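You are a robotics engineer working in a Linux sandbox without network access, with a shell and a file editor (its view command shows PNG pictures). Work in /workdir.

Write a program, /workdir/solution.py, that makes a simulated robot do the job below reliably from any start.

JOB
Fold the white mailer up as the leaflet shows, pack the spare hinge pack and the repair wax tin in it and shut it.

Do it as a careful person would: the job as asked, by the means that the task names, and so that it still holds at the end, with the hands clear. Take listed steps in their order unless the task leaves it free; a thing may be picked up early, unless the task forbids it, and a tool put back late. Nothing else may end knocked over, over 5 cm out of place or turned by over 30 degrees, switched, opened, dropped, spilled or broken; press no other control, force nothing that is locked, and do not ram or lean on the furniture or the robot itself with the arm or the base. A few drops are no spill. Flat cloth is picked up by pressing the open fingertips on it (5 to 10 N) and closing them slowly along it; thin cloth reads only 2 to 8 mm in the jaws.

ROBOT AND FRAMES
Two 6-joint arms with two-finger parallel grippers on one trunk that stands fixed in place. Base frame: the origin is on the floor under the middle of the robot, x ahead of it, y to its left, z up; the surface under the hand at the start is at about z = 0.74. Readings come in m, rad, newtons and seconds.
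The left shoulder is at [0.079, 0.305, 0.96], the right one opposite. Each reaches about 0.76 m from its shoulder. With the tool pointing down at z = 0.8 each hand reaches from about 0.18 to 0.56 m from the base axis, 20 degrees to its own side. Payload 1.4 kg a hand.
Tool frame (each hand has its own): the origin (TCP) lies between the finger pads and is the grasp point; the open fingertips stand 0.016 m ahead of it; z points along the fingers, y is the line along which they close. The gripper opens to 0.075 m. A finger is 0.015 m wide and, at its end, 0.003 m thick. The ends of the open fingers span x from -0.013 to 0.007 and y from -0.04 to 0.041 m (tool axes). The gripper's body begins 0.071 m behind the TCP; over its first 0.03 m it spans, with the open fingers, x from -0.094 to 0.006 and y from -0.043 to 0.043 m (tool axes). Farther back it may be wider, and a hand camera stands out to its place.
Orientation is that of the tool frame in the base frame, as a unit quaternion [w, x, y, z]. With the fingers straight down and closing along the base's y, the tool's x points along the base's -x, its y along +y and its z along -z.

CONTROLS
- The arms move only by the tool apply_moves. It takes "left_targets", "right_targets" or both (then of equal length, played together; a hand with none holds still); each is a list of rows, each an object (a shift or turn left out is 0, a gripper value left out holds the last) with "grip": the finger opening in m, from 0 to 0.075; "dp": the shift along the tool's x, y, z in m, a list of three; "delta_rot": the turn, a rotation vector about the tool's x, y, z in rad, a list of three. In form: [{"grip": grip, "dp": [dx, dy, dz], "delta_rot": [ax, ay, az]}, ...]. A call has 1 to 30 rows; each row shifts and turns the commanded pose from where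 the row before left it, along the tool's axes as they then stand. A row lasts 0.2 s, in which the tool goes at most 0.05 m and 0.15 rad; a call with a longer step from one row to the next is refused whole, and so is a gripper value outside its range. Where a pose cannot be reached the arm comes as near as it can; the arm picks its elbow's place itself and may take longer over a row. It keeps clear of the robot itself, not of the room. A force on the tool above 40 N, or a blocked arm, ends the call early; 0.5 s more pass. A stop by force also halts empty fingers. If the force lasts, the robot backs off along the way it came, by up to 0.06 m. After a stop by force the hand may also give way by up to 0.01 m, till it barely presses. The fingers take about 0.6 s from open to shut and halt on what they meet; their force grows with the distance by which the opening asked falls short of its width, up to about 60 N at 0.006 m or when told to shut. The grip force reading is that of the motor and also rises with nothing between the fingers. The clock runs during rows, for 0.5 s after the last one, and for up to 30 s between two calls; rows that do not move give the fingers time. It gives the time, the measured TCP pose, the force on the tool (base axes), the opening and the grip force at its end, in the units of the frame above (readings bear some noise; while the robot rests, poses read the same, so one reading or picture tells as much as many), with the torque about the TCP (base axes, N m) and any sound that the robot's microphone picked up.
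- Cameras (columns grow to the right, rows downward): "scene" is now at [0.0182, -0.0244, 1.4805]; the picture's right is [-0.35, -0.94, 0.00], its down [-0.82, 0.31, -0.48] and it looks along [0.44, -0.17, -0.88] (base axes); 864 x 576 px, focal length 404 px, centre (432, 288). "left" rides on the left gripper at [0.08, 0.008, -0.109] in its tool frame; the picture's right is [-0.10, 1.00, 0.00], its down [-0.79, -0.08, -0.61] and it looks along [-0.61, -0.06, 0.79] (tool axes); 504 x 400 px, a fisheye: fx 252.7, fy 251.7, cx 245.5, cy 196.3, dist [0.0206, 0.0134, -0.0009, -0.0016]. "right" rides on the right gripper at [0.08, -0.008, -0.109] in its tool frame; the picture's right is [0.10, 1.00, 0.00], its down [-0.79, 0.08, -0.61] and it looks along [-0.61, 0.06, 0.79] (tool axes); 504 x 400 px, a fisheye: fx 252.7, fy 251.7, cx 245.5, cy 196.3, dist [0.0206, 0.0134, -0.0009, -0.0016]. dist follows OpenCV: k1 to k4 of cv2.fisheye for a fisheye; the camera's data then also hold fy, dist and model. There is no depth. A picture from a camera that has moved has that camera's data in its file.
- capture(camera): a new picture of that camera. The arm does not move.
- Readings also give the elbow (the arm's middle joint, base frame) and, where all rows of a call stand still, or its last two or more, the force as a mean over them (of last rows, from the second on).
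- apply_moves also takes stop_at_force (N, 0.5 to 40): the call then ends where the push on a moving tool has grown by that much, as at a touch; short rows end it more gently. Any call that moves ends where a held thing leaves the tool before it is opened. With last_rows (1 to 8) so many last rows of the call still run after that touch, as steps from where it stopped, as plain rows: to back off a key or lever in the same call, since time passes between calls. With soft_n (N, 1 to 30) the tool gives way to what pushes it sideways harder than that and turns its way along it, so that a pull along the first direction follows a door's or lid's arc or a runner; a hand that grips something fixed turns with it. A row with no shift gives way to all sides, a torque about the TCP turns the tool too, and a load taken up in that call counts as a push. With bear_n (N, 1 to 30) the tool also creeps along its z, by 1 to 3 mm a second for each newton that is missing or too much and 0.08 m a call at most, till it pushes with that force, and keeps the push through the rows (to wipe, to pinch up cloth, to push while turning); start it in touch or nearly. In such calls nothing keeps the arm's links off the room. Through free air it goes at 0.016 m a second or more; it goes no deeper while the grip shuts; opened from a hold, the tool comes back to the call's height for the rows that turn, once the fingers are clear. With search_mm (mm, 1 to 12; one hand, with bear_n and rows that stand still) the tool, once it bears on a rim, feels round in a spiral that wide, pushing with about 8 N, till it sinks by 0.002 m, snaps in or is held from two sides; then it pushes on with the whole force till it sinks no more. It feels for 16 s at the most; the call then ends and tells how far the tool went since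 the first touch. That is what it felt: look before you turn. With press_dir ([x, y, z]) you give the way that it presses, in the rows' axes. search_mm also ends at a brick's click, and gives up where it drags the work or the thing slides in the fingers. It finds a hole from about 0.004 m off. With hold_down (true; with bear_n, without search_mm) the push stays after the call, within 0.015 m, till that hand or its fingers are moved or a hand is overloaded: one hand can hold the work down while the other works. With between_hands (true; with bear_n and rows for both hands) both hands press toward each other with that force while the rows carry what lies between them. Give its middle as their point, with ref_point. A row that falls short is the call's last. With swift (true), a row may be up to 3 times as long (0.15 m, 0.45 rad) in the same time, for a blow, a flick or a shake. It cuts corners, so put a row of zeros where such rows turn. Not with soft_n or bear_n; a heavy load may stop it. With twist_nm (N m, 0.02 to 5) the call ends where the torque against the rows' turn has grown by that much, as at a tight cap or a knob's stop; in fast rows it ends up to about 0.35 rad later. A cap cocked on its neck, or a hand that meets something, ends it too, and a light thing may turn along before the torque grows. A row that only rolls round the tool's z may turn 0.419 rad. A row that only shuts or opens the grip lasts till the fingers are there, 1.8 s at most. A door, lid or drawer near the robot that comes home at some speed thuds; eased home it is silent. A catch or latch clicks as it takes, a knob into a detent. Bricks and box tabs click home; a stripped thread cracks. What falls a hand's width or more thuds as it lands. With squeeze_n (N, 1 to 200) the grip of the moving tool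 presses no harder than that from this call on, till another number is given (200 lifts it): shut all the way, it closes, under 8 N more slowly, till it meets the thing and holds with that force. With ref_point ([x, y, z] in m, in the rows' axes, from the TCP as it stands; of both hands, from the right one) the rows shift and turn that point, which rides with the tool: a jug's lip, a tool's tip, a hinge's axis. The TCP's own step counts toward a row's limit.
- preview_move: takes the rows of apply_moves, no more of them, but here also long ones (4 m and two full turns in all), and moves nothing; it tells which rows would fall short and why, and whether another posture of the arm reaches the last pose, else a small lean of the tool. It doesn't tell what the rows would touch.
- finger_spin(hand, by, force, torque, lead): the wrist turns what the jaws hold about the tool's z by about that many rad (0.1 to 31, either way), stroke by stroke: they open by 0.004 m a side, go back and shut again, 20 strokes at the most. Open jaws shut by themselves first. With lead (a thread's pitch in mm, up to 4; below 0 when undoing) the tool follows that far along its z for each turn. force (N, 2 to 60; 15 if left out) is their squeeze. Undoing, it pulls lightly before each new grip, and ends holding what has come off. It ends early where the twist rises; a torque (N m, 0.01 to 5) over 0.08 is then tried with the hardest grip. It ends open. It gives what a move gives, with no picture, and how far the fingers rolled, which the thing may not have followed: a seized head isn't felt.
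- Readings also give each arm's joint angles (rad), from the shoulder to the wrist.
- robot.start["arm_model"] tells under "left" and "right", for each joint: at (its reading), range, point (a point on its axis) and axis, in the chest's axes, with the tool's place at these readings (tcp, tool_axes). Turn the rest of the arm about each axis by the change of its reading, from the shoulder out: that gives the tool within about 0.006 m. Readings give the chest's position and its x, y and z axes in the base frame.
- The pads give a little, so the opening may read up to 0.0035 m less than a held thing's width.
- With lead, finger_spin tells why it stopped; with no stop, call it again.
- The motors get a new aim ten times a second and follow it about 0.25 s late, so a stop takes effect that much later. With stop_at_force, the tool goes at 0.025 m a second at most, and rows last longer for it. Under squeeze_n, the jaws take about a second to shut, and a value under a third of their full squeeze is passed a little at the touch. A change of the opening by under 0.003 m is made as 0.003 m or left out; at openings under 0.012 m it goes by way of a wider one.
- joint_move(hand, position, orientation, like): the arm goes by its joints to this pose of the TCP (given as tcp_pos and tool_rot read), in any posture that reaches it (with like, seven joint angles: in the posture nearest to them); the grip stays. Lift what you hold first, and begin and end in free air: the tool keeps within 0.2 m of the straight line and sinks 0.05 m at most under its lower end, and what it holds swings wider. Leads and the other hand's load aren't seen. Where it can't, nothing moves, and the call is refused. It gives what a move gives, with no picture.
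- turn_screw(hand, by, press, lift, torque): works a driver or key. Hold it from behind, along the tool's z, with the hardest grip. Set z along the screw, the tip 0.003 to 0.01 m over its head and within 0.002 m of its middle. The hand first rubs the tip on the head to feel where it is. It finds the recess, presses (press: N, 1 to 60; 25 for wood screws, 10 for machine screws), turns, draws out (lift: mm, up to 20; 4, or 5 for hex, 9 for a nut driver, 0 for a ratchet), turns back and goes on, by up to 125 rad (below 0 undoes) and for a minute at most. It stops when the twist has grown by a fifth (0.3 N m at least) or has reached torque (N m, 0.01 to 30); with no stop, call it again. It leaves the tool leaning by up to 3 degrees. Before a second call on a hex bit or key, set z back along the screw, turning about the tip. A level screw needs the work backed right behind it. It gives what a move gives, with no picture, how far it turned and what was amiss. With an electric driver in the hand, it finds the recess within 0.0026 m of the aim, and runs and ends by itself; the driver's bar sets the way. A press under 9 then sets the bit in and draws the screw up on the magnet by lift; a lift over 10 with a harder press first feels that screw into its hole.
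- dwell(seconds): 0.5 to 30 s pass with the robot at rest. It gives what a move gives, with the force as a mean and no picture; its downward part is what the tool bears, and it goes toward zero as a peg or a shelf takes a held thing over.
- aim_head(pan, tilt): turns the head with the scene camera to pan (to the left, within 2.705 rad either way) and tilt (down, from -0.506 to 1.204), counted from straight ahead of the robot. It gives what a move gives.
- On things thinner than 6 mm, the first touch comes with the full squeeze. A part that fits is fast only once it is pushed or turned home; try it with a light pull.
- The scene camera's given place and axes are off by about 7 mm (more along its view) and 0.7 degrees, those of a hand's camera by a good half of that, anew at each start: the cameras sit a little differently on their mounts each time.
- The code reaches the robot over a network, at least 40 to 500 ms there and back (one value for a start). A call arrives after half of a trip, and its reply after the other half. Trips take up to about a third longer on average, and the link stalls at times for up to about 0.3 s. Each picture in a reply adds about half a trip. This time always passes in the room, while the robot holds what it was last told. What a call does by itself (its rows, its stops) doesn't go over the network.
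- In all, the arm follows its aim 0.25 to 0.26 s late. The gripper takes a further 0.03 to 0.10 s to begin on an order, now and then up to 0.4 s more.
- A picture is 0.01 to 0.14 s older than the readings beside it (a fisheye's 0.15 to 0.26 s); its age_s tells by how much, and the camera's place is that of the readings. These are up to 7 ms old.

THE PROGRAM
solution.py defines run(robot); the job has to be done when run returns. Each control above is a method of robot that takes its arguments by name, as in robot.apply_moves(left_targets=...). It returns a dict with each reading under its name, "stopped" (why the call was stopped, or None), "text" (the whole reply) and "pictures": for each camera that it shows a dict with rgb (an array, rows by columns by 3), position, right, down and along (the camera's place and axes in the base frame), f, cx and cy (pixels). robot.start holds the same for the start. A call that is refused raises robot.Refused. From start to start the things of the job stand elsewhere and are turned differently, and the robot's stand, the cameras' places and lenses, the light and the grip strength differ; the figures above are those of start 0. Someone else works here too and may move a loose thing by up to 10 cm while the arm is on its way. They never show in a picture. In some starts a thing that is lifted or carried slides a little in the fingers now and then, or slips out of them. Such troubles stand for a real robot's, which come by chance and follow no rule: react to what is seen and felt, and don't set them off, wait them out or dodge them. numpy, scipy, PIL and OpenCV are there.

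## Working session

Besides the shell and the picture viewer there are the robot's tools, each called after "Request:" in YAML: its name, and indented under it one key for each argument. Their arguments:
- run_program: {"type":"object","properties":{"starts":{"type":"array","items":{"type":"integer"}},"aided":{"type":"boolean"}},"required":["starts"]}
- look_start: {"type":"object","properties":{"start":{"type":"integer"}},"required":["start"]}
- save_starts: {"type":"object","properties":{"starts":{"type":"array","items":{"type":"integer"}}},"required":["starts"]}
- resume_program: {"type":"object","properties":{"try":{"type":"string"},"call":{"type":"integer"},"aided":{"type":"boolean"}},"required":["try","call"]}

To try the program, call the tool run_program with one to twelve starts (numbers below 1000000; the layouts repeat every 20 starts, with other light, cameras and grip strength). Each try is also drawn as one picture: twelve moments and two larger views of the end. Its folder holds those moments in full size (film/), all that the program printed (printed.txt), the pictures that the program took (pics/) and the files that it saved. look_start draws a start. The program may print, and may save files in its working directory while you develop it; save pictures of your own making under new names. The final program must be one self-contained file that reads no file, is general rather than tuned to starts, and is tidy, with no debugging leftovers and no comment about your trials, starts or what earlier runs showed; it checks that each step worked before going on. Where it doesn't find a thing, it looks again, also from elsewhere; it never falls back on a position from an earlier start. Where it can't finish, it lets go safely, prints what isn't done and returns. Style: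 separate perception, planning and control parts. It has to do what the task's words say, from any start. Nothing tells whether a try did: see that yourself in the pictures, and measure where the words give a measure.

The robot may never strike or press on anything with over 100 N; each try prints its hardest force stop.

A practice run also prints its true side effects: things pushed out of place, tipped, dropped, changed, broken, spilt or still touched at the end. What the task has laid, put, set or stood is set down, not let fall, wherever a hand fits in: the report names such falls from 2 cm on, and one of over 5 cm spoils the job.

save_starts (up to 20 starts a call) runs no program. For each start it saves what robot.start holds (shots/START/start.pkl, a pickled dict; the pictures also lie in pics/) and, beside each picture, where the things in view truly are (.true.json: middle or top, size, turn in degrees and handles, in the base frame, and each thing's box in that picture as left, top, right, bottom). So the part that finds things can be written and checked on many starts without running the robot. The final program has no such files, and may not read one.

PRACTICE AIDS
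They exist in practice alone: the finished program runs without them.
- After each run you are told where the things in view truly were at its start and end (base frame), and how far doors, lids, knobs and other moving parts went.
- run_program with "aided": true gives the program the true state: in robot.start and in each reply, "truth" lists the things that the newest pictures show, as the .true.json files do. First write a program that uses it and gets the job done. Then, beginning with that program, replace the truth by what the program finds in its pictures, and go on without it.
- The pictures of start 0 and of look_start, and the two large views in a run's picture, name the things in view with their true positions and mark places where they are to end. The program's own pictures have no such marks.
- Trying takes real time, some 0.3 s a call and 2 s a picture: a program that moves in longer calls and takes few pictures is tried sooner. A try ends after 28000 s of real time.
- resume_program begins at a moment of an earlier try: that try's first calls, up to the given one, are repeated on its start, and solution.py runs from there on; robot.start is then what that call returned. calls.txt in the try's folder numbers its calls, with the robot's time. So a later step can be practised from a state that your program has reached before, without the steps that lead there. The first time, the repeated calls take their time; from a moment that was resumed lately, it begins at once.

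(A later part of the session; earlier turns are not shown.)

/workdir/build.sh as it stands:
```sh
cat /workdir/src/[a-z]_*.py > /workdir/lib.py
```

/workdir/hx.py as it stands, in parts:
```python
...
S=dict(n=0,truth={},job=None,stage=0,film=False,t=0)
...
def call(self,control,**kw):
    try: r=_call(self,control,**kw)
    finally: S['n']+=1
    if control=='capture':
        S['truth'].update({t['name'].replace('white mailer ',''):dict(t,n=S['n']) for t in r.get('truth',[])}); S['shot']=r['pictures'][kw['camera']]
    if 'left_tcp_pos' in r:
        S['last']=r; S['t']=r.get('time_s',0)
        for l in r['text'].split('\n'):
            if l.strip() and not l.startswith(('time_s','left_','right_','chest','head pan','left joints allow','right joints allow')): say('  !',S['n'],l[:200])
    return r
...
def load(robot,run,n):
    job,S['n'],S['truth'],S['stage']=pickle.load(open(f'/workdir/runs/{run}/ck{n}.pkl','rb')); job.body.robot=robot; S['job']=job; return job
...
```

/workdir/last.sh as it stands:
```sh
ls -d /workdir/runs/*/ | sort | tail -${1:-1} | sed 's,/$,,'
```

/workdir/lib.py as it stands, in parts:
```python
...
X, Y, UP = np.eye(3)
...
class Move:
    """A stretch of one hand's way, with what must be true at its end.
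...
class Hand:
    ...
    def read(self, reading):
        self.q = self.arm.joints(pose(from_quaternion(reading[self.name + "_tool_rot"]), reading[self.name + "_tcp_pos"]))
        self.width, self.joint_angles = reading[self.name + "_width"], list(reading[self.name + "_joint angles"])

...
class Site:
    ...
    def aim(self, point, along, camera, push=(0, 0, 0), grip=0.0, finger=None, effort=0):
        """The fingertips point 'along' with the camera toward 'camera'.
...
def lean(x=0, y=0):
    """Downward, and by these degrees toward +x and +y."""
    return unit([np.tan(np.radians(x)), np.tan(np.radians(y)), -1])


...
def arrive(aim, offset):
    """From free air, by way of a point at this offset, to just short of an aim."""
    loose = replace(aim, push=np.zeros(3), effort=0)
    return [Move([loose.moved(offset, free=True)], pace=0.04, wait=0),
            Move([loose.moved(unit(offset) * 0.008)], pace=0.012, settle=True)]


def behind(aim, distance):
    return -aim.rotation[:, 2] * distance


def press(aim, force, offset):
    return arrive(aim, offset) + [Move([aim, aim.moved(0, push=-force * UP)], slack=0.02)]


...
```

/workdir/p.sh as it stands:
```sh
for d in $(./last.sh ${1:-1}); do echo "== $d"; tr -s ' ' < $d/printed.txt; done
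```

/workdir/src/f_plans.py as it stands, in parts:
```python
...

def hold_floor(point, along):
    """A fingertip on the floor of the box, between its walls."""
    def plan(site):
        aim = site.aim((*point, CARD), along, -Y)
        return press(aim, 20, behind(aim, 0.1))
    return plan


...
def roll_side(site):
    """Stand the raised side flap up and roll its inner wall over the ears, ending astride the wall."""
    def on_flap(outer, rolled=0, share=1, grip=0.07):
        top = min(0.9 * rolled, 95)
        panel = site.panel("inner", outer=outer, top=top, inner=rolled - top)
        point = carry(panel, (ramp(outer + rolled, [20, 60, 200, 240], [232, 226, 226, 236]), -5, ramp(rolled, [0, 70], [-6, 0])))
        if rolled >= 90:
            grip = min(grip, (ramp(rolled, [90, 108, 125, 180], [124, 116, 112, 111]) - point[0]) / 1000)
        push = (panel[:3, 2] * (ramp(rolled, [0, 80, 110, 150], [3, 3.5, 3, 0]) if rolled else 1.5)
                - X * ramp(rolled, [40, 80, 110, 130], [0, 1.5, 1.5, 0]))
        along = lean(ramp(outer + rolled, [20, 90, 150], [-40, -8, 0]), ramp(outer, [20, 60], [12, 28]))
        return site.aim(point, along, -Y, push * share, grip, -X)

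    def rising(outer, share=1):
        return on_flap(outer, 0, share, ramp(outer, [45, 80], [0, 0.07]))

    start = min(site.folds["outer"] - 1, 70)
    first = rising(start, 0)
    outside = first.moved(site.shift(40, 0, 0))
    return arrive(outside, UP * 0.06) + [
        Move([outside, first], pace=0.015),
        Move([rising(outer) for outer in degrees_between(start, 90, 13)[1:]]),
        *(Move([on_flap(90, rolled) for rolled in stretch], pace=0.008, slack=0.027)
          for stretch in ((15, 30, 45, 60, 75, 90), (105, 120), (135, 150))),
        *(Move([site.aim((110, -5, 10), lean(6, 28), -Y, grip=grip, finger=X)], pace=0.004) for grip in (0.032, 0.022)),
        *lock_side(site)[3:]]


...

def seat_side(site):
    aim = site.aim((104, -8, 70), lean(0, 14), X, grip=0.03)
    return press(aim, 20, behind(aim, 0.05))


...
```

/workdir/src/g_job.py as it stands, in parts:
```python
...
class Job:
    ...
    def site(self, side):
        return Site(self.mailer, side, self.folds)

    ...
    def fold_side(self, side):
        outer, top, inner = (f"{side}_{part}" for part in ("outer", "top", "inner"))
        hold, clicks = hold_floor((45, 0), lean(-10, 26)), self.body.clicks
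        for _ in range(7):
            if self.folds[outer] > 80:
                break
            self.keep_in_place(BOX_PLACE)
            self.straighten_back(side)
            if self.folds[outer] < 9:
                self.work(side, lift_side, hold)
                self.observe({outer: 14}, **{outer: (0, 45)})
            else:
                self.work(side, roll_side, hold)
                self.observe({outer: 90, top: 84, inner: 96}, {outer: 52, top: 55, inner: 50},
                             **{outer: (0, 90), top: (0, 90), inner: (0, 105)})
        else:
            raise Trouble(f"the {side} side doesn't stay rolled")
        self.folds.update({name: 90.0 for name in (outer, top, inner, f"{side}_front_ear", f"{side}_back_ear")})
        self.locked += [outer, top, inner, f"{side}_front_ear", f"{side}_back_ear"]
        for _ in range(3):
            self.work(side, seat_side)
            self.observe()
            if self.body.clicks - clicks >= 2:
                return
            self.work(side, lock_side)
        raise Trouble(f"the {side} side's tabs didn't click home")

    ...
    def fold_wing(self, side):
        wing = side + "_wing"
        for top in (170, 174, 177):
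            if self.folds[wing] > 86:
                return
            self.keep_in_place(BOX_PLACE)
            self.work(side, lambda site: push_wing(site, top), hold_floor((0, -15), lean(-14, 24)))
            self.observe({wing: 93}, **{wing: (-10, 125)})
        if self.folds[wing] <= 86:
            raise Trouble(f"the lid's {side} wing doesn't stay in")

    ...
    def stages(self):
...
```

```bash
cd /workdir; cat $(./last.sh 1)/trace.txt | cut -c1-140
```

```text
355 r roll_side
      357 m0 l[67,-48,88] m[6,-5,-4] P[0,0,0] F[0,0,1] w0.0 lfe94 lbe92 @395,-5,741,-92
      359 m1 l[45,-4,11] m[-1,-1,1] P[0,0,0] F[1,-2,2] w0.0 lfe94 lbe92 @395,-5,741,-92
      361 m2 l[48,-3,5] m[4,-4,1] P[0,0,-20] F[4,-5,26] w0.0 lfe94 lbe92 @395,-5,741,-92
      364 m0 r[276,-8,76] m[5,-3,-3] P[0,0,0] F[0,0,1] w0.0 lfe94 lbe92 @395,-6,741,-92
      367 m1 r[272,-5,26] m[1,0,-1] P[0,0,0] F[1,0,2] w0.0 lfe94 lbe92 @395,-6,741,-92
      369 m2 r[234,-7,16] m[3,-2,-2] P[0,0,0] F[3,4,-2] w0.0 lfe94 lbe92 @395,-6,741,-92
      371 m3 r[110,-3,123] m[-5,2,4] P[-1,0,0] F[3,-3,0] w70.3 ro86 rt6 ri6 lfe94 lbe92 @395,-6,741,-92
      373 m4 r[55,-8,66] m[0,-3,-3] P[-1,0,-3] F[2,0,3] w67.2 ro90 rt87 ri11 lfe94 lbe92 @395,-6,741,-92
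      375 m5 r[60,-7,43] m[1,-2,0] P[0,0,-2] F[0,1,5] w54.2 ro89 rt97 ri28 lfe94 lbe92 @395,-6,741,-92
      377 m6 r[71,-2,24] m[-1,3,5] P[0,0,0] F[-1,-1,5] w39.7 ro89 rt98 ri50 lfe94 lbe92 @395,-6,741,-92
      379 m7 r[111,-1,18] m[1,4,8] P[0,0,0] F[6,-3,6] w32.1 rfe91 ro90 rt99 ri60 lfe94 lbe92 @395,-6,741,-92
  ! 381 stops so far: 1, the hardest at 40 N
  ! 381 stopped in row 2 (left hand): the force on the tool passed its limit at 40 N (the readings are from after the stop); the commanded p
      381 m8 r[109,0,18] m[0,0,0] P[0,0,0] F[3,-1,3] w22.7 ro90 rt76 ri92 lfe94 lbe92 @397,-4,742,-92
  ! 383 stops so far: 1, the hardest at 40 N
  ! 383 stopped in row 7 (right hand): the held thing left the tool; the commanded pose is now the measured one
  ! 384 stops so far: 1, the hardest at 40 N
  ! 385 stops so far: 1, the hardest at 40 N
  ! 386 stops so far: 1, the hardest at 40 N
  ! 387 stops so far: 1, the hardest at 40 N
  ! 388 stops so far: 1, the hardest at 40 N
  ! 389 stops so far: 1, the hardest at 40 N
  ! 390 stops so far: 1, the hardest at 40 N
  ! 391 stops so far: 1, the hardest at 40 N
   see 396,7,-95(3,5,0) m78 ro91(52) rt84(57) ri96(49)
392 r seat_side
  ! 393 stops so far: 1, the hardest at 40 N
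  ! 394 stops so far: 1, the hardest at 40 N
      394 m0 r[105,-20,118] m[1,0,-1] P[0,0,0] F[4,-2,0] w30.0 ro52 rt57 ri49 lfe94 lbe92 @393,2,741,-95
  ! 396 stops so far: 1, the hardest at 40 N
      396 m1 r[103,-10,79] m[-1,0,1] P[0,0,0] F[0,0,3] w30.0 ro52 rt61 ri52 lfe94 lbe92 @394,2,741,-95
  ! 398 stops so far: 1, the hardest at 40 N
      398 m2 r[100,-12,69] m[-4,-4,-1] P[0,0,-20] F[-1,-2,26] w29.4 rbe94 ro54 rt58 ri60 lfe94 lbe92 @394,2,741,-95
  ! 400 stops so far: 1, the hardest at 40 N
  ! 401 stops so far: 1, the hardest at 40 N
  ! 402 stops so far: 1, the hardest at 40 N
  ! 403 stops so far: 1, the hardest at 40 N
   see 396,7,-95(3,5,0) m77 ro91(52) rt84(57) ri96(49)
404 l lift_side
  ! 405 stops so far: 1, the hardest at 40 N
  ! 406 stops so far: 1, the hardest at 40 N
      406 m0 r[64,-49,91] m[4,-6,-1] P[0,0,0] F[0,0,2] w0.0 ro52 rt57 ri49 lfe94 lbe92 @393,2,741,-95
  ! 408 stops so far: 1, the hardest at 40 N
  ! 409 stops so far: 1, the hardest at 40 N
  ! 410 stops so far: 1, the hardest at 40 N
  ! 411 stops so far: 1, the hardest at 40 N
      411 m1 r[48,-4,9] m[2,0,-1] P[0,0,0] F[-1,0,1] w0.0 ro51 rt59 ri51 lfe94 lbe92 @393,2,741,-95
  ! 413 stops so far: 1, the hardest at 40 N
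      413 m2 r[50,-8,0] m[5,-8,-3] P[0,0,-20] F[4,-3,26] w0.0 ro50 rt60 ri52 lfe94 lbe92 @394,3,741,-95
  ! 415 stops so far: 1, the hardest at 40 N
  ! 416 stops so far: 1, the hardest at 40 N
      416 m0 l[252,-6,37] m[2,-6,-3] P[0,0,0] F[1,-4,1] w69.9 ro50 rt60 ri52 lfe94 lbe92 @394,3,741,-95
  ! 418 stops so far: 1, the hardest at 40 N
      418 m1 l[250,-1,7] m[0,-1,-1] P[0,0,0] F[1,0,2] w69.9 ro50 rt60 ri52 lfe94 lbe92 @394,3,741,-95
  ! 420 stops so far: 1, the hardest at 40 N
      420 m2 l[250,-1,2] m[0,-1,2] P[0,0,-2] F[0,1,8] w69.9 ro50 rt60 ri52 lfe94 lbe92 @394,3,741,-95
  ! 422 stops so far: 1, the hardest at 40 N
      422 m3 l[249,-1,2] m[4,-1,2] P[-5,0,-2] F[8,-1,9] w70.6 ro50 rt60 ri52 lfe94 lbe92 @394,3,741,-95
  ! 424 stops so far: 1, the hardest at 40 N
      424 m4 l[248,-1,2] m[4,-1,2] P[-5,0,0] F[8,-2,7] w70.6 ro50 rt60 ri52 lfe94 lbe92 @394,3,741,-95
  ! 426 stops so far: 1, the hardest at 40 N
      426 m5 l[192,1,105] m[-4,1,0] P[-3,0,-1] F[3,1,-2] w70.1 ro50 rt60 ri52 lfe94 lo40 lt12 li12 @394,3,741,-95
  ! 428 stops so far: 1, the hardest at 40 N
      428 m6 l[250,2,113] m[-1,2,1] P[0,0,0] F[-1,4,0] w69.9 ro50 rt60 ri52 lo13 li-0 @394,3,741,-95
  ! 430 stops so far: 1, the hardest at 40 N
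  ! 431 stops so far: 1, the hardest at 40 N
  ! 432 stops so far: 1, the hardest at 40 N
  ! 433 stops so far: 1, the hardest at 40 N
  ! 434 stops so far: 1, the hardest at 40 N
  ! 435 stops so far: 1, the hardest at 40 N
  ! 436 stops so far: 1, the hardest at 40 N
  ! 437 stops so far: 1, the hardest at 40 N
   see 397,8,-95(3,5,-0) m77 ro91(46) rt84(57) ri96(49) lo11?
438 l roll_side
  ! 439 stops so far: 1, the hardest at 40 N
  ! 440 stops so far: 1, the hardest at 40 N
      440 m0 r[65,-48,90] m[4,-4,-2] P[0,0,0] F[0,1,2] w0.0 ro46 rt57 ri49 lfe94 lbe92 @394,3,741,-95
  ! 442 stops so far: 1, the hardest at 40 N
      442 m1 r[45,-3,9] m[-1,1,-1] P[0,0,0] F[2,-3,2] w0.0 ro46 rt61 ri53 lfe94 lbe92 @395,3,741,-95
  ! 444 stops so far: 1, the hardest at 40 N
      444 m2 r[46,-5,0] m[1,-5,-3] P[0,0,-20] F[3,-3,25] w0.0 ro46 rt62 ri54 lfe94 lbe92 @396,4,741,-95
  ! 446 stops so far: 1, the hardest at 40 N
  ! 447 stops so far: 1, the hardest at 40 N
      447 m0 l[276,-9,72] m[5,-4,-5] P[0,0,0] F[-2,-4,0] w0.0 ro46 rt62 ri54 lfe94 lbe92 @396,4,741,-95
  ! 449 stops so far: 1, the hardest at 40 N
  ! 450 stops so far: 1, the hardest at 40 N
      450 m1 l[272,-4,25] m[0,1,0] P[0,0,0] F[-2,-4,2] w0.0 ro46 rt62 ri54 lfe94 @396,4,741,-95
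  ! 452 stops so far: 1, the hardest at 40 N
      452 m2 l[236,-8,17] m[4,-3,0] P[0,0,0] F[4,3,-2] w0.0 ro46 rt62 ri54 lfe94 @396,4,741,-95
  ! 454 stops so far: 1, the hardest at 40 N
      454 m3 l[111,-2,123] m[-5,3,4] P[-1,0,0] F[2,-4,0] w69.9 ro46 rt62 ri54 lfe94 lo87 lt6 li6 @396,4,741,-95
  ! 456 stops so far: 1, the hardest at 40 N
      456 m4 l[56,-8,65] m[1,-3,-4] P[-1,0,-3] F[0,0,4] w69.9 ro46 rt62 ri54 lfe94 lbe92 lo90 lt89 li11 @396,4,741,-95
  ! 458 stops so far: 1, the hardest at 40 N
      458 m5 l[61,-7,43] m[2,-2,-1] P[0,0,-2] F[1,0,4] w54.0 ro46 rt62 ri54 lfe94 lbe90 lo90 lt98 li28 @396,4,741,-95
  ! 460 stops so far: 1, the hardest at 40 N
      460 m6 l[72,-2,24] m[-1,3,5] P[0,0,0] F[-1,0,4] w39.5 ro46 rt62 ri54 lfe93 lbe90 lo90 lt98 li50 @396,4,741,-95
  ! 462 stops so far: 1, the hardest at 40 N
      462 m7 l[112,0,18] m[3,5,8] P[0,0,0] F[5,-5,5] w32.1 ro46 rt62 ri54 lfe93 lbe92 lo90 lt95 li66 @396,4,741,-95
  ! 464 stops so far: 2, the hardest at 40 N
  ! 464 stopped in row 2 (right hand): the force on the tool passed its limit at 40 N (the readings are from after the stop); the commanded 
      464 m8 l[111,0,18] m[0,0,0] P[0,0,0] F[1,-1,1] w22.1 ro47 rt62 ri53 lfe93 lbe92 lo90 lt74 li96 @397,3,742,-95
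  ! 466 stops so far: 2, the hardest at 40 N
  ! 467 stops so far: 2, the hardest at 40 N
  ! 468 stops so far: 2, the hardest at 40 N
  ! 469 stops so far: 2, the hardest at 40 N
  ! 470 stops so far: 2, the hardest at 40 N
  ! 471 stops so far: 2, the hardest at 40 N
  ! 472 stops so far: 2, the hardest at 40 N
  ! 473 stops so far: 2, the hardest at 40 N
   see 396,3,-92(3,4,0) m64 ro90(49) rt84(57) ri96(49) lo90? lt84(56) li96?
474 l seat_side
  ! 475 stops so far: 2, the hardest at 40 N
  ! 476 stops so far: 2, the hardest at 40 N
      476 m0 l[104,-23,117] m[0,-3,-2] P[0,0,0] F[3,-2,0] w29.6 rfe91 ri49 lfe92 lbe89 lo52 lt56 li52 @393,-1,741,-92
  ! 478 stops so far: 2, the hardest at 40 N
  ! 479 stops so far: 2, the hardest at 40 N
      479 m1 l[103,-8,79] m[-1,1,1] P[0,0,0] F[0,-1,2] w29.6 rfe91 lfe92 lbe89 lo51 lt60 li54 @393,-1,741,-92
  ! 481 stops so far: 2, the hardest at 40 N
      481 m2 l[101,-11,71] m[-3,-3,1] P[0,0,-20] F[-1,-3,26] w29.2 rfe91 lfe92 lbe93 lo54 lt58 li61 @393,-1,741,-92
  ! 483 stops so far: 2, the hardest at 40 N
  ! 484 stops so far: 2, the hardest at 40 N
  ! 485 stops so far: 2, the hardest at 40 N
  ! 486 stops so far: 2, the hardest at 40 N
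   see 396,3,-92(3,4,-0) m65 ro91(49) rt84(57) ri96(49) lt84(56)
```

```bash
cd /workdir && python - <<'E'
import re
p='src/f_plans.py'; s=open(p).read()
old=s[s.index("        *(Move([site.aim((110, -5, 10)"):s.index("def seat_side")]
new='''        *lock_side(site)[2:]]


def lock_side(site):
    """Pinch a rolled side shut, low down; then hold it lightly and draw its tabs down into their slots."""
    def astride(grip, z, force=0):
        return site.aim((110 - max(grip, 0.009) * 500, -5, z), lean(0, 28), -Y, -force * UP, grip)

    return arrive(astride(0.03, 75), UP * 0.025) + [
        Move([astride(0.03, 12)], pace=0.004, slack=0.02),
        Move([astride(0.006, 12), astride(0, 13)], pace=0.002, wait=2, jaws=(0.006, 0.0105)),
        Move([astride(0, 17)], wait=3, squeeze=12),
        Move([astride(0, 15, 18)], pace=0.005, wait=2, squeeze=12),
        Move([astride(0, 15)], squeeze=12), Move([astride(0.03, 15)], wait=2)]


'''
s=s.replace(old,new)
s=s.replace('''def hold_floor(point, along):''','''def hold_floor(point, along, force):''').replace("return press(aim, 20, behind(aim, 0.1))","return press(aim, force, behind(aim, 0.1))")
open(p,'w').write(s)
p='src/g_job.py'; s=open(p).read()
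s=s.replace("hold_floor((45, 0), lean(-10, 26))","hold_floor((45, 0), lean(-10, 26), 14)").replace("hold_floor((0, -15), lean(-14, 24))","hold_floor((0, -15), lean(-14, 24), 20)")
open(p,'w').write(s)
p='hx.py'; s=open(p).read()
s=s.replace("'right joints allow')","'right joints allow','stops so far')")
open(p,'w').write(s)
E
grep -n "hold_floor" tmp/plans.py; sh build.sh; cat > solution.py <<'E'
import sys; sys.path.insert(0,'/workdir')
from hx import *
@guard
def run(robot):
    job=load(robot,'065_start11',355); S['film']=True
    job.fold_side('right'); job.fold_side('left')
    S['film']=False
    stages(job,9)
E
```

```text
14:H=hold_floor((45,0),lean(-10,26))
24:trial('wing','left',lambda s:push_wing(s,170),hold_floor((0,-15),lean(-14,24)),'lw',after=dict(left_wing=93),**W_)
```

Request:
resume_program:
  try: "065_start11"
  call: 355
  aided: true

```text
start 11: the program ran to its end; ended at 1540 s after 353 calls; force stops 2, the hardest at 40 N; side effects: none; picture: runs/067_start11/film.png
truly, at the start (base frame, m): white mailer middle [0.395, 0.06, 0.741], turned -97.0 degrees; spare hinge pack middle [0.352, 0.373, 0.75], turned -128.0 degrees; white mailer inside top [0.399, 0.06, 0.743], turned -97.0 degrees; repair wax tin middle [0.491, -0.223, 0.749], turned -63.0 degrees; white mailer left front ear middle [0.315, 0.207, 0.741], turned to -0.0 degrees (shut 90.0, open 0.0); white mailer front wall middle [0.297, 0.073, 0.741], turned to 0.0 degrees (shut 90.0, open 0.0); white mailer left outer wall middle [0.413, 0.2, 0.741], turned to 0.0 degrees (shut 90.0, open 0.0); white mailer left wall top middle [0.418, 0.236, 0.741], turned to 0.0 degrees (shut 90.0, open 0.0); white mailer left inner wall middle [0.422, 0.271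, 0.741], turned to 0.0 degrees (shut 90.0, open 0.0); white mailer left back ear middle [0.509, 0.181, 0.741], turned to 0.0 degrees (shut 90.0, open 0.0); white mailer right front ear middle [0.28, -0.061, 0.741], turned to -0.0 degrees (shut 90.0, open 0.0); white mailer back wall middle [0.493, 0.048, 0.741], turned to -0.0 degrees (shut 90.0, open 0.0); white mailer right outer wall middle [0.376, -0.079, 0.741], turned to 0.0 degrees (shut 90.0, open 0.0); white mailer right inner wall middle [0.367, -0.15, 0.741], turned to 0.0 degrees (shut 90.0, open 0.0); white mailer right wall top middle [0.372, -0.115, 0.741], turned to 0.0 degrees (shut 90.0, open 0.0); white mailer right back ear middle [0.474, -0.086, 0.741], turned to 0.0 degrees (shut 90.0, open 0.0)
truly, at the end (base frame, m): white mailer middle [0.383, -0.012, 0.741], turned -88.0 degrees; spare hinge pack middle [0.381, 0.027, 0.753], turned -177.0 degrees; white mailer right wall top middle [0.387, -0.117, 0.807], turned to 90.2 degrees (shut 90.0, open 0.0); white mailer right outer wall middle [0.387, -0.121, 0.774], turned to 89.6 degrees (shut 90.0, open 0.0)
truly, parts that move: white mailer left front ear turns from 90 (shut) to 0 (open) degrees: -0 at the start, -0 to 94.4 on the way, 93.9 at the end; white mailer front wall turns from 90 (shut) to 0 (open) degrees: 0 at the start, 0 to 90.6 on the way, 89.4 at the end; white mailer left outer wall turns from 90 (shut) to 0 (open) degrees: 0 at the start, 0 to 90.4 on the way, 89.6 at the end; white mailer left wall top turns from 90 (shut) to 0 (open) degrees: 0 at the start, -0.4 to 98.3 on the way, 86 at the end; white mailer left inner wall turns from 90 (shut) to 0 (open) degrees: 0 at the start, -0.2 to 109.4 on the way, 93.4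 at the end; white mailer left back ear turns from 90 (shut) to 0 (open) degrees: 0 at the start, 0 to 92.4 on the way, 92 at the end; white mailer right front ear turns from 90 (shut) to 0 (open) degrees: -0 at the start, -0 to 93.2 on the way, 89.6 at the end; white mailer back wall turns from 90 (shut) to 0 (open) degrees: -0 at the start, -0 to 91.2 on the way, 90.9 at the end
```

```bash
cd /workdir; sh p.sh 1; grep -A24 "roll_side" $(./last.sh 1)/trace.txt | grep -v ' m[0-4] ' | cut -c1-130 | head -50
```

```text
== /workdir/runs/067_start11
355 r roll_side
 ! 383 stopped in row 3 (left hand): the force on the tool passed its limit at 40 N (the readings are from after the stop); the commanded pose is now the measured one
a move was cut short: stopped in row 3 (left hand): the force on the tool passed its limit at 40 N (the readings are from after the stop); the commanded pose is now the measured one
 see 400,4,-93(2,4,-1) m80 ro87? rt10(79) ri100?
393 r seat_side
 ! 399 heard: click, click
 see 400,4,-93(2,4,-1) m86 lbe106?
405 l lift_side
 see 402,5,-92(2,4,-0) m86 lo1?
439 l hold_front_wall
 see 386,2,-89(2,4,-0) m84 F90?
457 l lift_side
 see 387,2,-89(3,4,-0) m88 lbe96? lo13?
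491 l roll_side
 ! 516 stopped in row 2 (right hand): the force on the tool passed its limit at 40 N (the readings are from after the stop); the commanded pose is now the measured one
a move was cut short: stopped in row 2 (right hand): the force on the tool passed its limit at 40 N (the readings are from after the stop); the commanded pose is now the measured one
 see 390,-4,-89(3,4,-1) m89 lo88? lt4? li97?
526 l seat_side
 see 390,-3,-89(3,5,-1) m92 
538 l lock_side
 ! 550 heard: click, click
559 l seat_side
 see 384,-6,-88(3,5,-0) m92 
571 pack left
 see 384,-6,-88(3,5,-0) m93 
 at [-34. -4. 13.] -178.0 0
593 pack right
 see 384,-6,-88(3,5,-0) m93 
 at [46. -3. 12.] -72.0 0
612 l push_wing 170
 see 384,-6,-88(3,5,-0) m83 lw91?
634 r push_wing 170
 see 384,-7,-88(3,4,-0) m80 rw89
654 r bend_tuck 83
 see 385,-7,-88(3,5,-0) m72 T39?
673 r shut_lid
 see 385,-8,-88(3,4,-0) m80 L54? T108?
TROUBLE 708 the lid isn't shut
 
355 r roll_side
      377 m5 r[60,-9,41] m[1,-4,-2] P[0,0,-2] F[1,-1,4] w54.2 ro89 rt98 ri28 lfe94 @395,-6,741,-92
      379 m6 r[72,-5,21] m[0,0,3] P[0,0,0] F[1,-1,4] w37.0 ro89 rt98 ri51 lfe94 @395,-6,741,-92
      381 m7 r[95,-4,16] m[0,1,4] P[0,0,0] F[1,-1,6] w29.2 ro90 rt98 ri62 lfe94 @395,-6,741,-92
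  ! 383 stopped in row 3 (left hand): the force on the tool passed its limit at 40 N (the readings are from after the stop); the c
      383 m8 r[98,-3,16] m[0,0,0] P[0,0,0] F[3,-3,3] w18.9 ro90 rt74 ri97 lfe94 @396,-4,741,-92
   see 400,4,-93(2,4,-1) m80 ro87? rt10(79) ri100?
393 r seat_side
  ! 399 heard: click, click
   see 400,4,-93(2,4,-1) m86 lbe106?
405 l lift_side
--
491 l roll_side
      510 m5 l[59,-6,44] m[1,-1,1] P[0,0,-2] F[0,0,4] w54.4 lo89 lt98 li27 @385,-2,741,-89
      512 m6 l[72,-2,24] m[-1,3,5] P[0,0,0] F[1,-1,5] w39.3 lo89 lt98 li51 @385,-2,741,-89
      514 m7 l[96,-1,18] m[1,3,6] P[0,0,0] F[-1,-2,6] w29.0 lo90 lt98 li62 @385,-2,741,-89
  ! 516 stopped in row 2 (right hand): the force on the tool passed its limit at 40 N (the readings are from after the stop); the 
      516 m8 l[98,-1,18] m[0,0,0] P[0,0,0] F[2,-2,4] w20.6 lo90 lt78 li91 @385,-3,741,-89
   see 390,-4,-89(3,4,-1) m89 lo88? lt4? li97?
526 l seat_side
   see 390,-3,-89(3,5,-1) m92 
538 l lock_side
```

```bash
cd /workdir && D=$(./last.sh 1); sed -n '/^405 l lift_side/,/^439/p;/bend_tuck/,$p' $D/trace.txt | cut -c1-130; ls $D $D/film | head -40 | tr '\n' ' '
```

```text
405 l lift_side
      407 m0 r[62,-44,93] m[1,-1,1] P[0,0,0] F[1,1,2] w0.0 lfe94 lbe92 @398,0,741,-92
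      409 m1 r[45,-4,10] m[-1,-1,0] P[0,0,0] F[1,-4,2] w0.0 lfe94 lbe92 @398,0,741,-92
      411 m2 r[43,-3,5] m[-2,-3,2] P[0,0,-14] F[3,-4,18] w0.0 lfe94 lbe92 @399,1,741,-92
      414 m0 l[254,-5,37] m[4,-6,-3] P[0,0,0] F[-1,-4,1] w70.3 lfe94 lbe92 @399,1,741,-92
      419 m1 l[251,-3,7] m[1,-3,-1] P[0,0,0] F[1,-1,1] w70.3 lfe94 lbe92 @399,1,741,-92
      421 m2 l[250,-1,2] m[0,-2,2] P[0,0,-2] F[1,0,8] w70.3 lfe94 lbe92 @399,1,741,-92
      423 m3 l[243,-1,2] m[-1,-1,2] P[-5,0,-2] F[7,-6,6] w71.0 lfe94 lbe92 @400,1,741,-92
      425 m4 l[243,-1,2] m[-1,-1,2] P[-5,0,0] F[6,-5,3] w71.0 lfe94 lbe92 @400,1,741,-92
      427 m5 l[182,-1,105] m[-14,-1,0] P[-3,0,-1] F[0,0,-3] w70.3 lfe94 lbe92 @400,1,741,-92
      429 m6 l[251,-1,111] m[0,-1,-1] P[0,0,0] F[0,4,0] w70.3  @400,1,741,-92
   see 402,5,-92(2,4,-0) m86 lo1?
439 l hold_front_wall
654 r bend_tuck 83
      656 m0 l[142,-27,113] m[5,-3,-5] P[0,0,0] F[0,1,2] w0.0 
      657 m1 l[111,-13,74] m[2,1,-1] P[0,0,0] F[2,-3,1] w0.0 
      658 m2 l[112,-13,65] m[7,-1,-3] P[0,0,-22] F[6,-4,26] w0.0 
      660 m0 r[66,74,228] m[0,-1,0] P[0,0,0] F[1,5,0] w51.7 
      661 m1 r[67,75,227] m[1,-1,-1] P[0,0,0] F[1,4,0] w2.1 
      663 m2 r[67,41,202] m[1,-3,1] P[0,0,0] F[1,-1,4] w2.1 
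      664 m3 r[101,41,234] m[0,0,1] P[0,0,0] F[-1,-1,-3] w35.5 
   see 385,-7,-88(3,5,-0) m72 T39?
673 r shut_lid
      675 m0 l[141,-29,115] m[5,-5,-3] P[0,0,0] F[-1,0,2] w0.0 
      676 m1 l[110,-13,75] m[1,0,1] P[0,0,0] F[2,-3,1] w0.0 
      677 m2 l[111,-14,66] m[6,-2,-2] P[0,0,-22] F[6,-3,25] w0.0 
      679 m0 r[-9,56,229] m[1,-2,-11] P[0,0,0] F[-1,3,2] w72.5 
        681 r[-10,26,224] m[0,0,-1] P[0,0,-1] F[4,-7,-2] w72.5 
        683 r[-10,-16,206] m[0,-1,-1] P[0,-1,-1] F[-3,7,3] w72.2 
        684 r[-11,-45,180] m[-1,2,2] P[0,-1,-2] F[-2,5,3] w43.9 
        687 r[-10,-65,150] m[0,-2,0] P[0,2,-3] F[4,-6,2] w53.6 
        688 r[-9,-71,130] m[1,-2,0] P[-1,3,-3] F[-2,1,3] w57.8 
        689 r[-8,-71,112] m[2,-3,-2] P[-1,4,-3] F[-2,1,3] w57.8 
        690 r[-8,-61,105] m[2,1,0] P[-1,4,-3] F[-2,-1,3] w55.0 
        691 r[-8,-52,96] m[2,3,0] P[-1,4,-3] F[-2,-1,2] w49.6 
        692 r[-9,-54,89] m[1,2,2] P[-2,4,-3] F[1,-3,5] w52.7 
        693 r[-9,-56,79] m[1,2,0] P[-2,4,-3] F[1,-3,4] w52.7 
        694 r[-10,-57,73] m[0,2,2] P[-2,4,-4] F[2,-2,6] w57.1 
      695 m2 r[-10,-21,108] m[0,5,1] P[0,0,-3] F[0,2,-1] w72.0 
      696 m3 r[-9,-28,90] m[1,4,0] P[0,0,-4] F[2,-1,2] w71.8 
      697 m4 r[-8,-33,68] m[2,1,-1] P[0,0,-5] F[3,-1,4] w71.8 
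      698 m5 r[-7,-35,66] m[3,-1,0] P[0,0,-12] F[0,-1,16] w71.8 
      699 m6 r[-8,-33,68] m[2,2,2] P[0,0,0] F[2,-2,9] w71.6 
   see 385,-8,-88(3,4,-0) m80 L54? T108?
TROUBLE 708 the lid isn't shut
/workdir/runs/067_start11: calls.txt ck355.pkl ck393.pkl ck405.pkl ck439.pkl ck457.pkl ck491.pkl ck526.pkl ck538.pkl ck559.pkl ck571.pkl ck593.pkl ck612.pkl ck634.pkl ck654.pkl ck673.pkl f0358.pkl f0360.pkl f0362.pkl f0365.pkl f0370.pkl f0372.pkl f0374.pkl f0376.pkl f0378.pkl f0380.pkl f0382.pkl f0384.pkl f0396.pkl f0398.pkl f0400.pkl f0408.pkl f0410.pkl f0412.pkl f0415.pkl f0420.pkl f0422.pkl f0424.pkl f0426.pkl 
```

View /workdir/runs/067_start11/film.png

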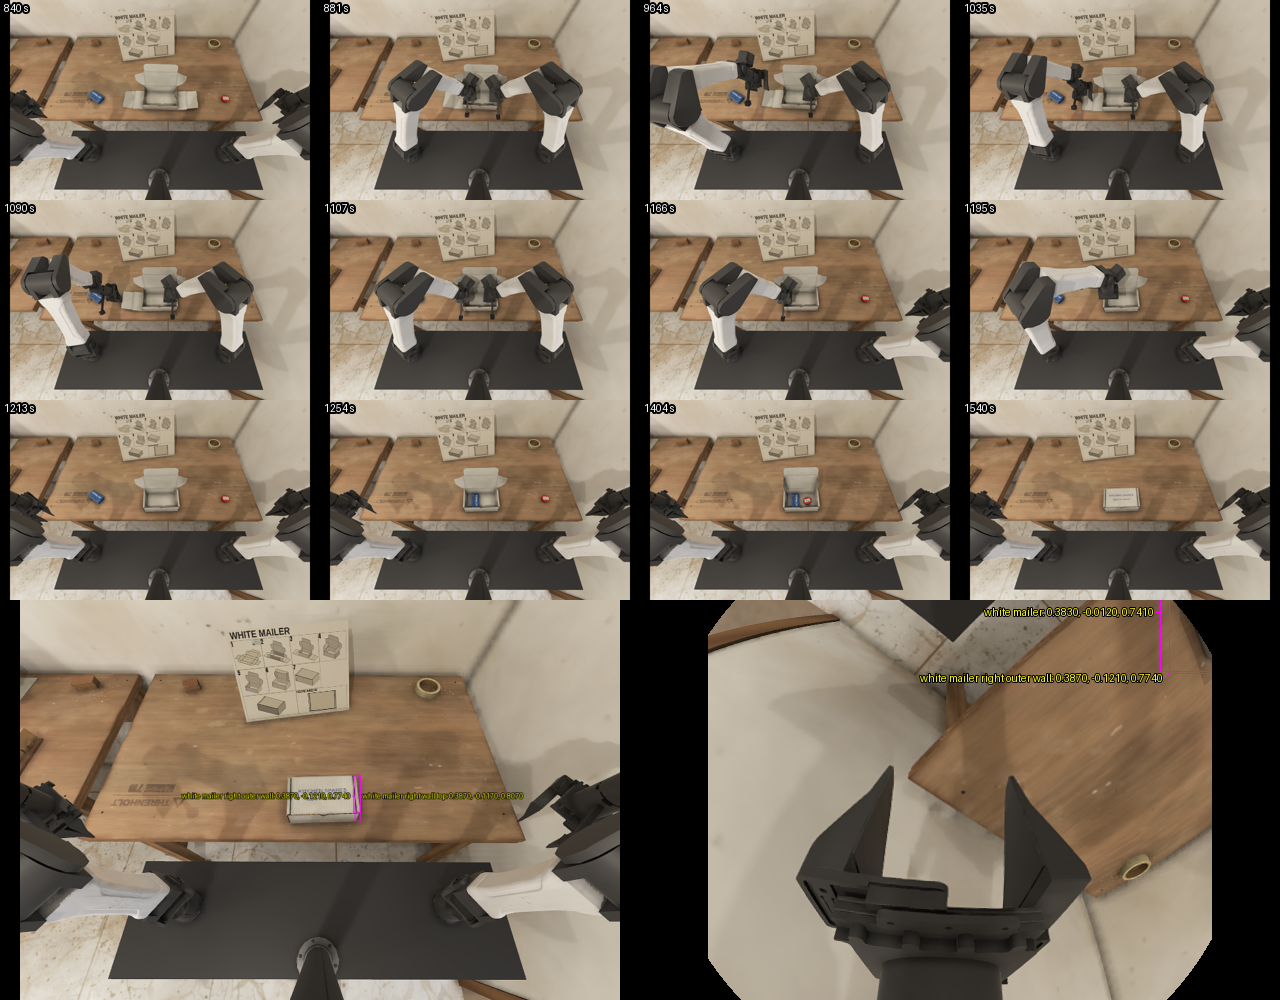

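```bash
cd /workdir && tail -12 runs/065_start15/calls.txt | cut -c1-260; cat runs/065_start15/trace.txt | tail; ls runs/065_start15/pics | tail -4; cat tmp/plans.py | head -40
```

```text
50 100.8 s apply_moves
51 103.4 s apply_moves
52 105.5 s apply_moves
53 106.3 s joint_move
54 106.5 s capture
55 106.9 s capture
56 109.8 s apply_moves
57 111.2 s apply_moves
58 112.3 s apply_moves
59 113.3 s apply_moves
60 114.4 s apply_moves
61 115.9 s apply_moves
      44 m0 l[404,-50,60] m[-3,0,-1] P[0,0,0] F[-4,-6,0] w0.0 
      48 m1 l[406,-54,24] m[-1,-4,-5] P[0,0,0] F[3,8,-2] w0.0 
      49 m2 l[406,-54,23] m[-1,-4,2] P[0,0,-5] F[0,1,11] w0.0 
      50 m3 l[499,-296,22] m[-1,-7,1] P[1,-3,-5] F[3,5,3] w0.0 
      56 m0 r[213,264,56] m[-3,-4,-3] P[0,0,0] F[1,-7,-1] w0.0 
      60 m1 r[216,271,27] m[0,2,0] P[0,0,0] F[-1,7,-1] w0.0 
      61 m2 r[219,256,1] m[3,-12,-18] P[0,0,-5] F[0,1,1] w0.0 
TROUBLE 61 the right hand is held back by 22 mm
070_scene.json
070_scene.png
071_scene.json
071_scene.png
A=FRONT_PLACE; B=BACK_PLACE
trial('lift front','right',lambda s:lift_wall(s,'front'),hold_flat((40,25),lean(-25,0),20),'rfe F',A,after=dict(front=20))
trial('push front','right',lambda s:push_front_wall(s,155),hold_flat((92,16),lean(-35,0),25),'F',A,front=20,after=dict(front=88))
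W_=dict(front=88,right_front_ear=-22,left_front_ear=-25)
trial('shift1','left',lambda s:hold_front_wall(s,B),None,'F',A,**W_)
trial('lift back','right',lambda s:lift_wall(s,'back'),hold_flat((35,5),lean(-25,15),18),'rbe B',B,after=dict(back=23),**W_)
trial('push back','right',lambda s:push_back_wall(s,155),hold_flat((195,20),lean(-25,0),25,-Y),'L B rw',B,back=23,after=dict(back=84),**W_)
W_['back']=82
trial('shift2','left',lambda s:hold_front_wall(s,BOX_PLACE),None,'F',B,**W_)
trial('back ear','right',lambda s:push_back_ear(s,170),hold_front_wall,'rbe F',after=dict(right_back_ear=93,back=72),**W_)
W_['right_back_ear']=93; W_['back']=72
trial('front ear','right',lambda s:push_front_ear(s,170),hold_front_wall,'rfe F',after=dict(right_front_ear=93),**W_)
W_.update({f'{s}_{w}_ear':93 for s in SIDES for w in('front','back')})
H=hold_floor((45,0),lean(-10,26))
trial('straighten','right',straighten_back_wall,None,'rbe',after=dict(back=85),**W_)
W_['back']=85
trial('lift side','right',lift_side,H,'ri',after=dict(right_outer=13),**W_)
trial('roll side','right',roll_side,H,'ri ro rt rfe rbe',right_outer=13,after=sides('right'),**W_)
W_.update(sides('right','left'),back=88)
trial('seat','right',seat_side,None,'rt',**W_)
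trial('lock','right',lock_side,None,'rt ri ro',**W_)
for th,yaw in ((PACK,0),(PACK,1),(PACK,-1.2),(TIN,0)):
  trial('pack',th.hand,lambda s:put_in(s,grasp(J[0].hands[th.hand].arm,on_bench(.41,-.43*SIDES[th.hand],yaw),th),th),None,'',**W_)
trial('wing','left',lambda s:push_wing(s,170),hold_floor((0,-15),lean(-14,24)),'lw',after=dict(left_wing=93),**W_)
W_.update(left_wing=93,right_wing=93)
trial('tuck','right',lambda s:bend_tuck(s,85),hold_side_wall,'T',after=dict(tuck=45),**W_)
trial('shut','right',shut_lid,hold_side_wall,'T L lw rw',tuck=45,after=dict(lid=91,tuck=98),**W_)
```

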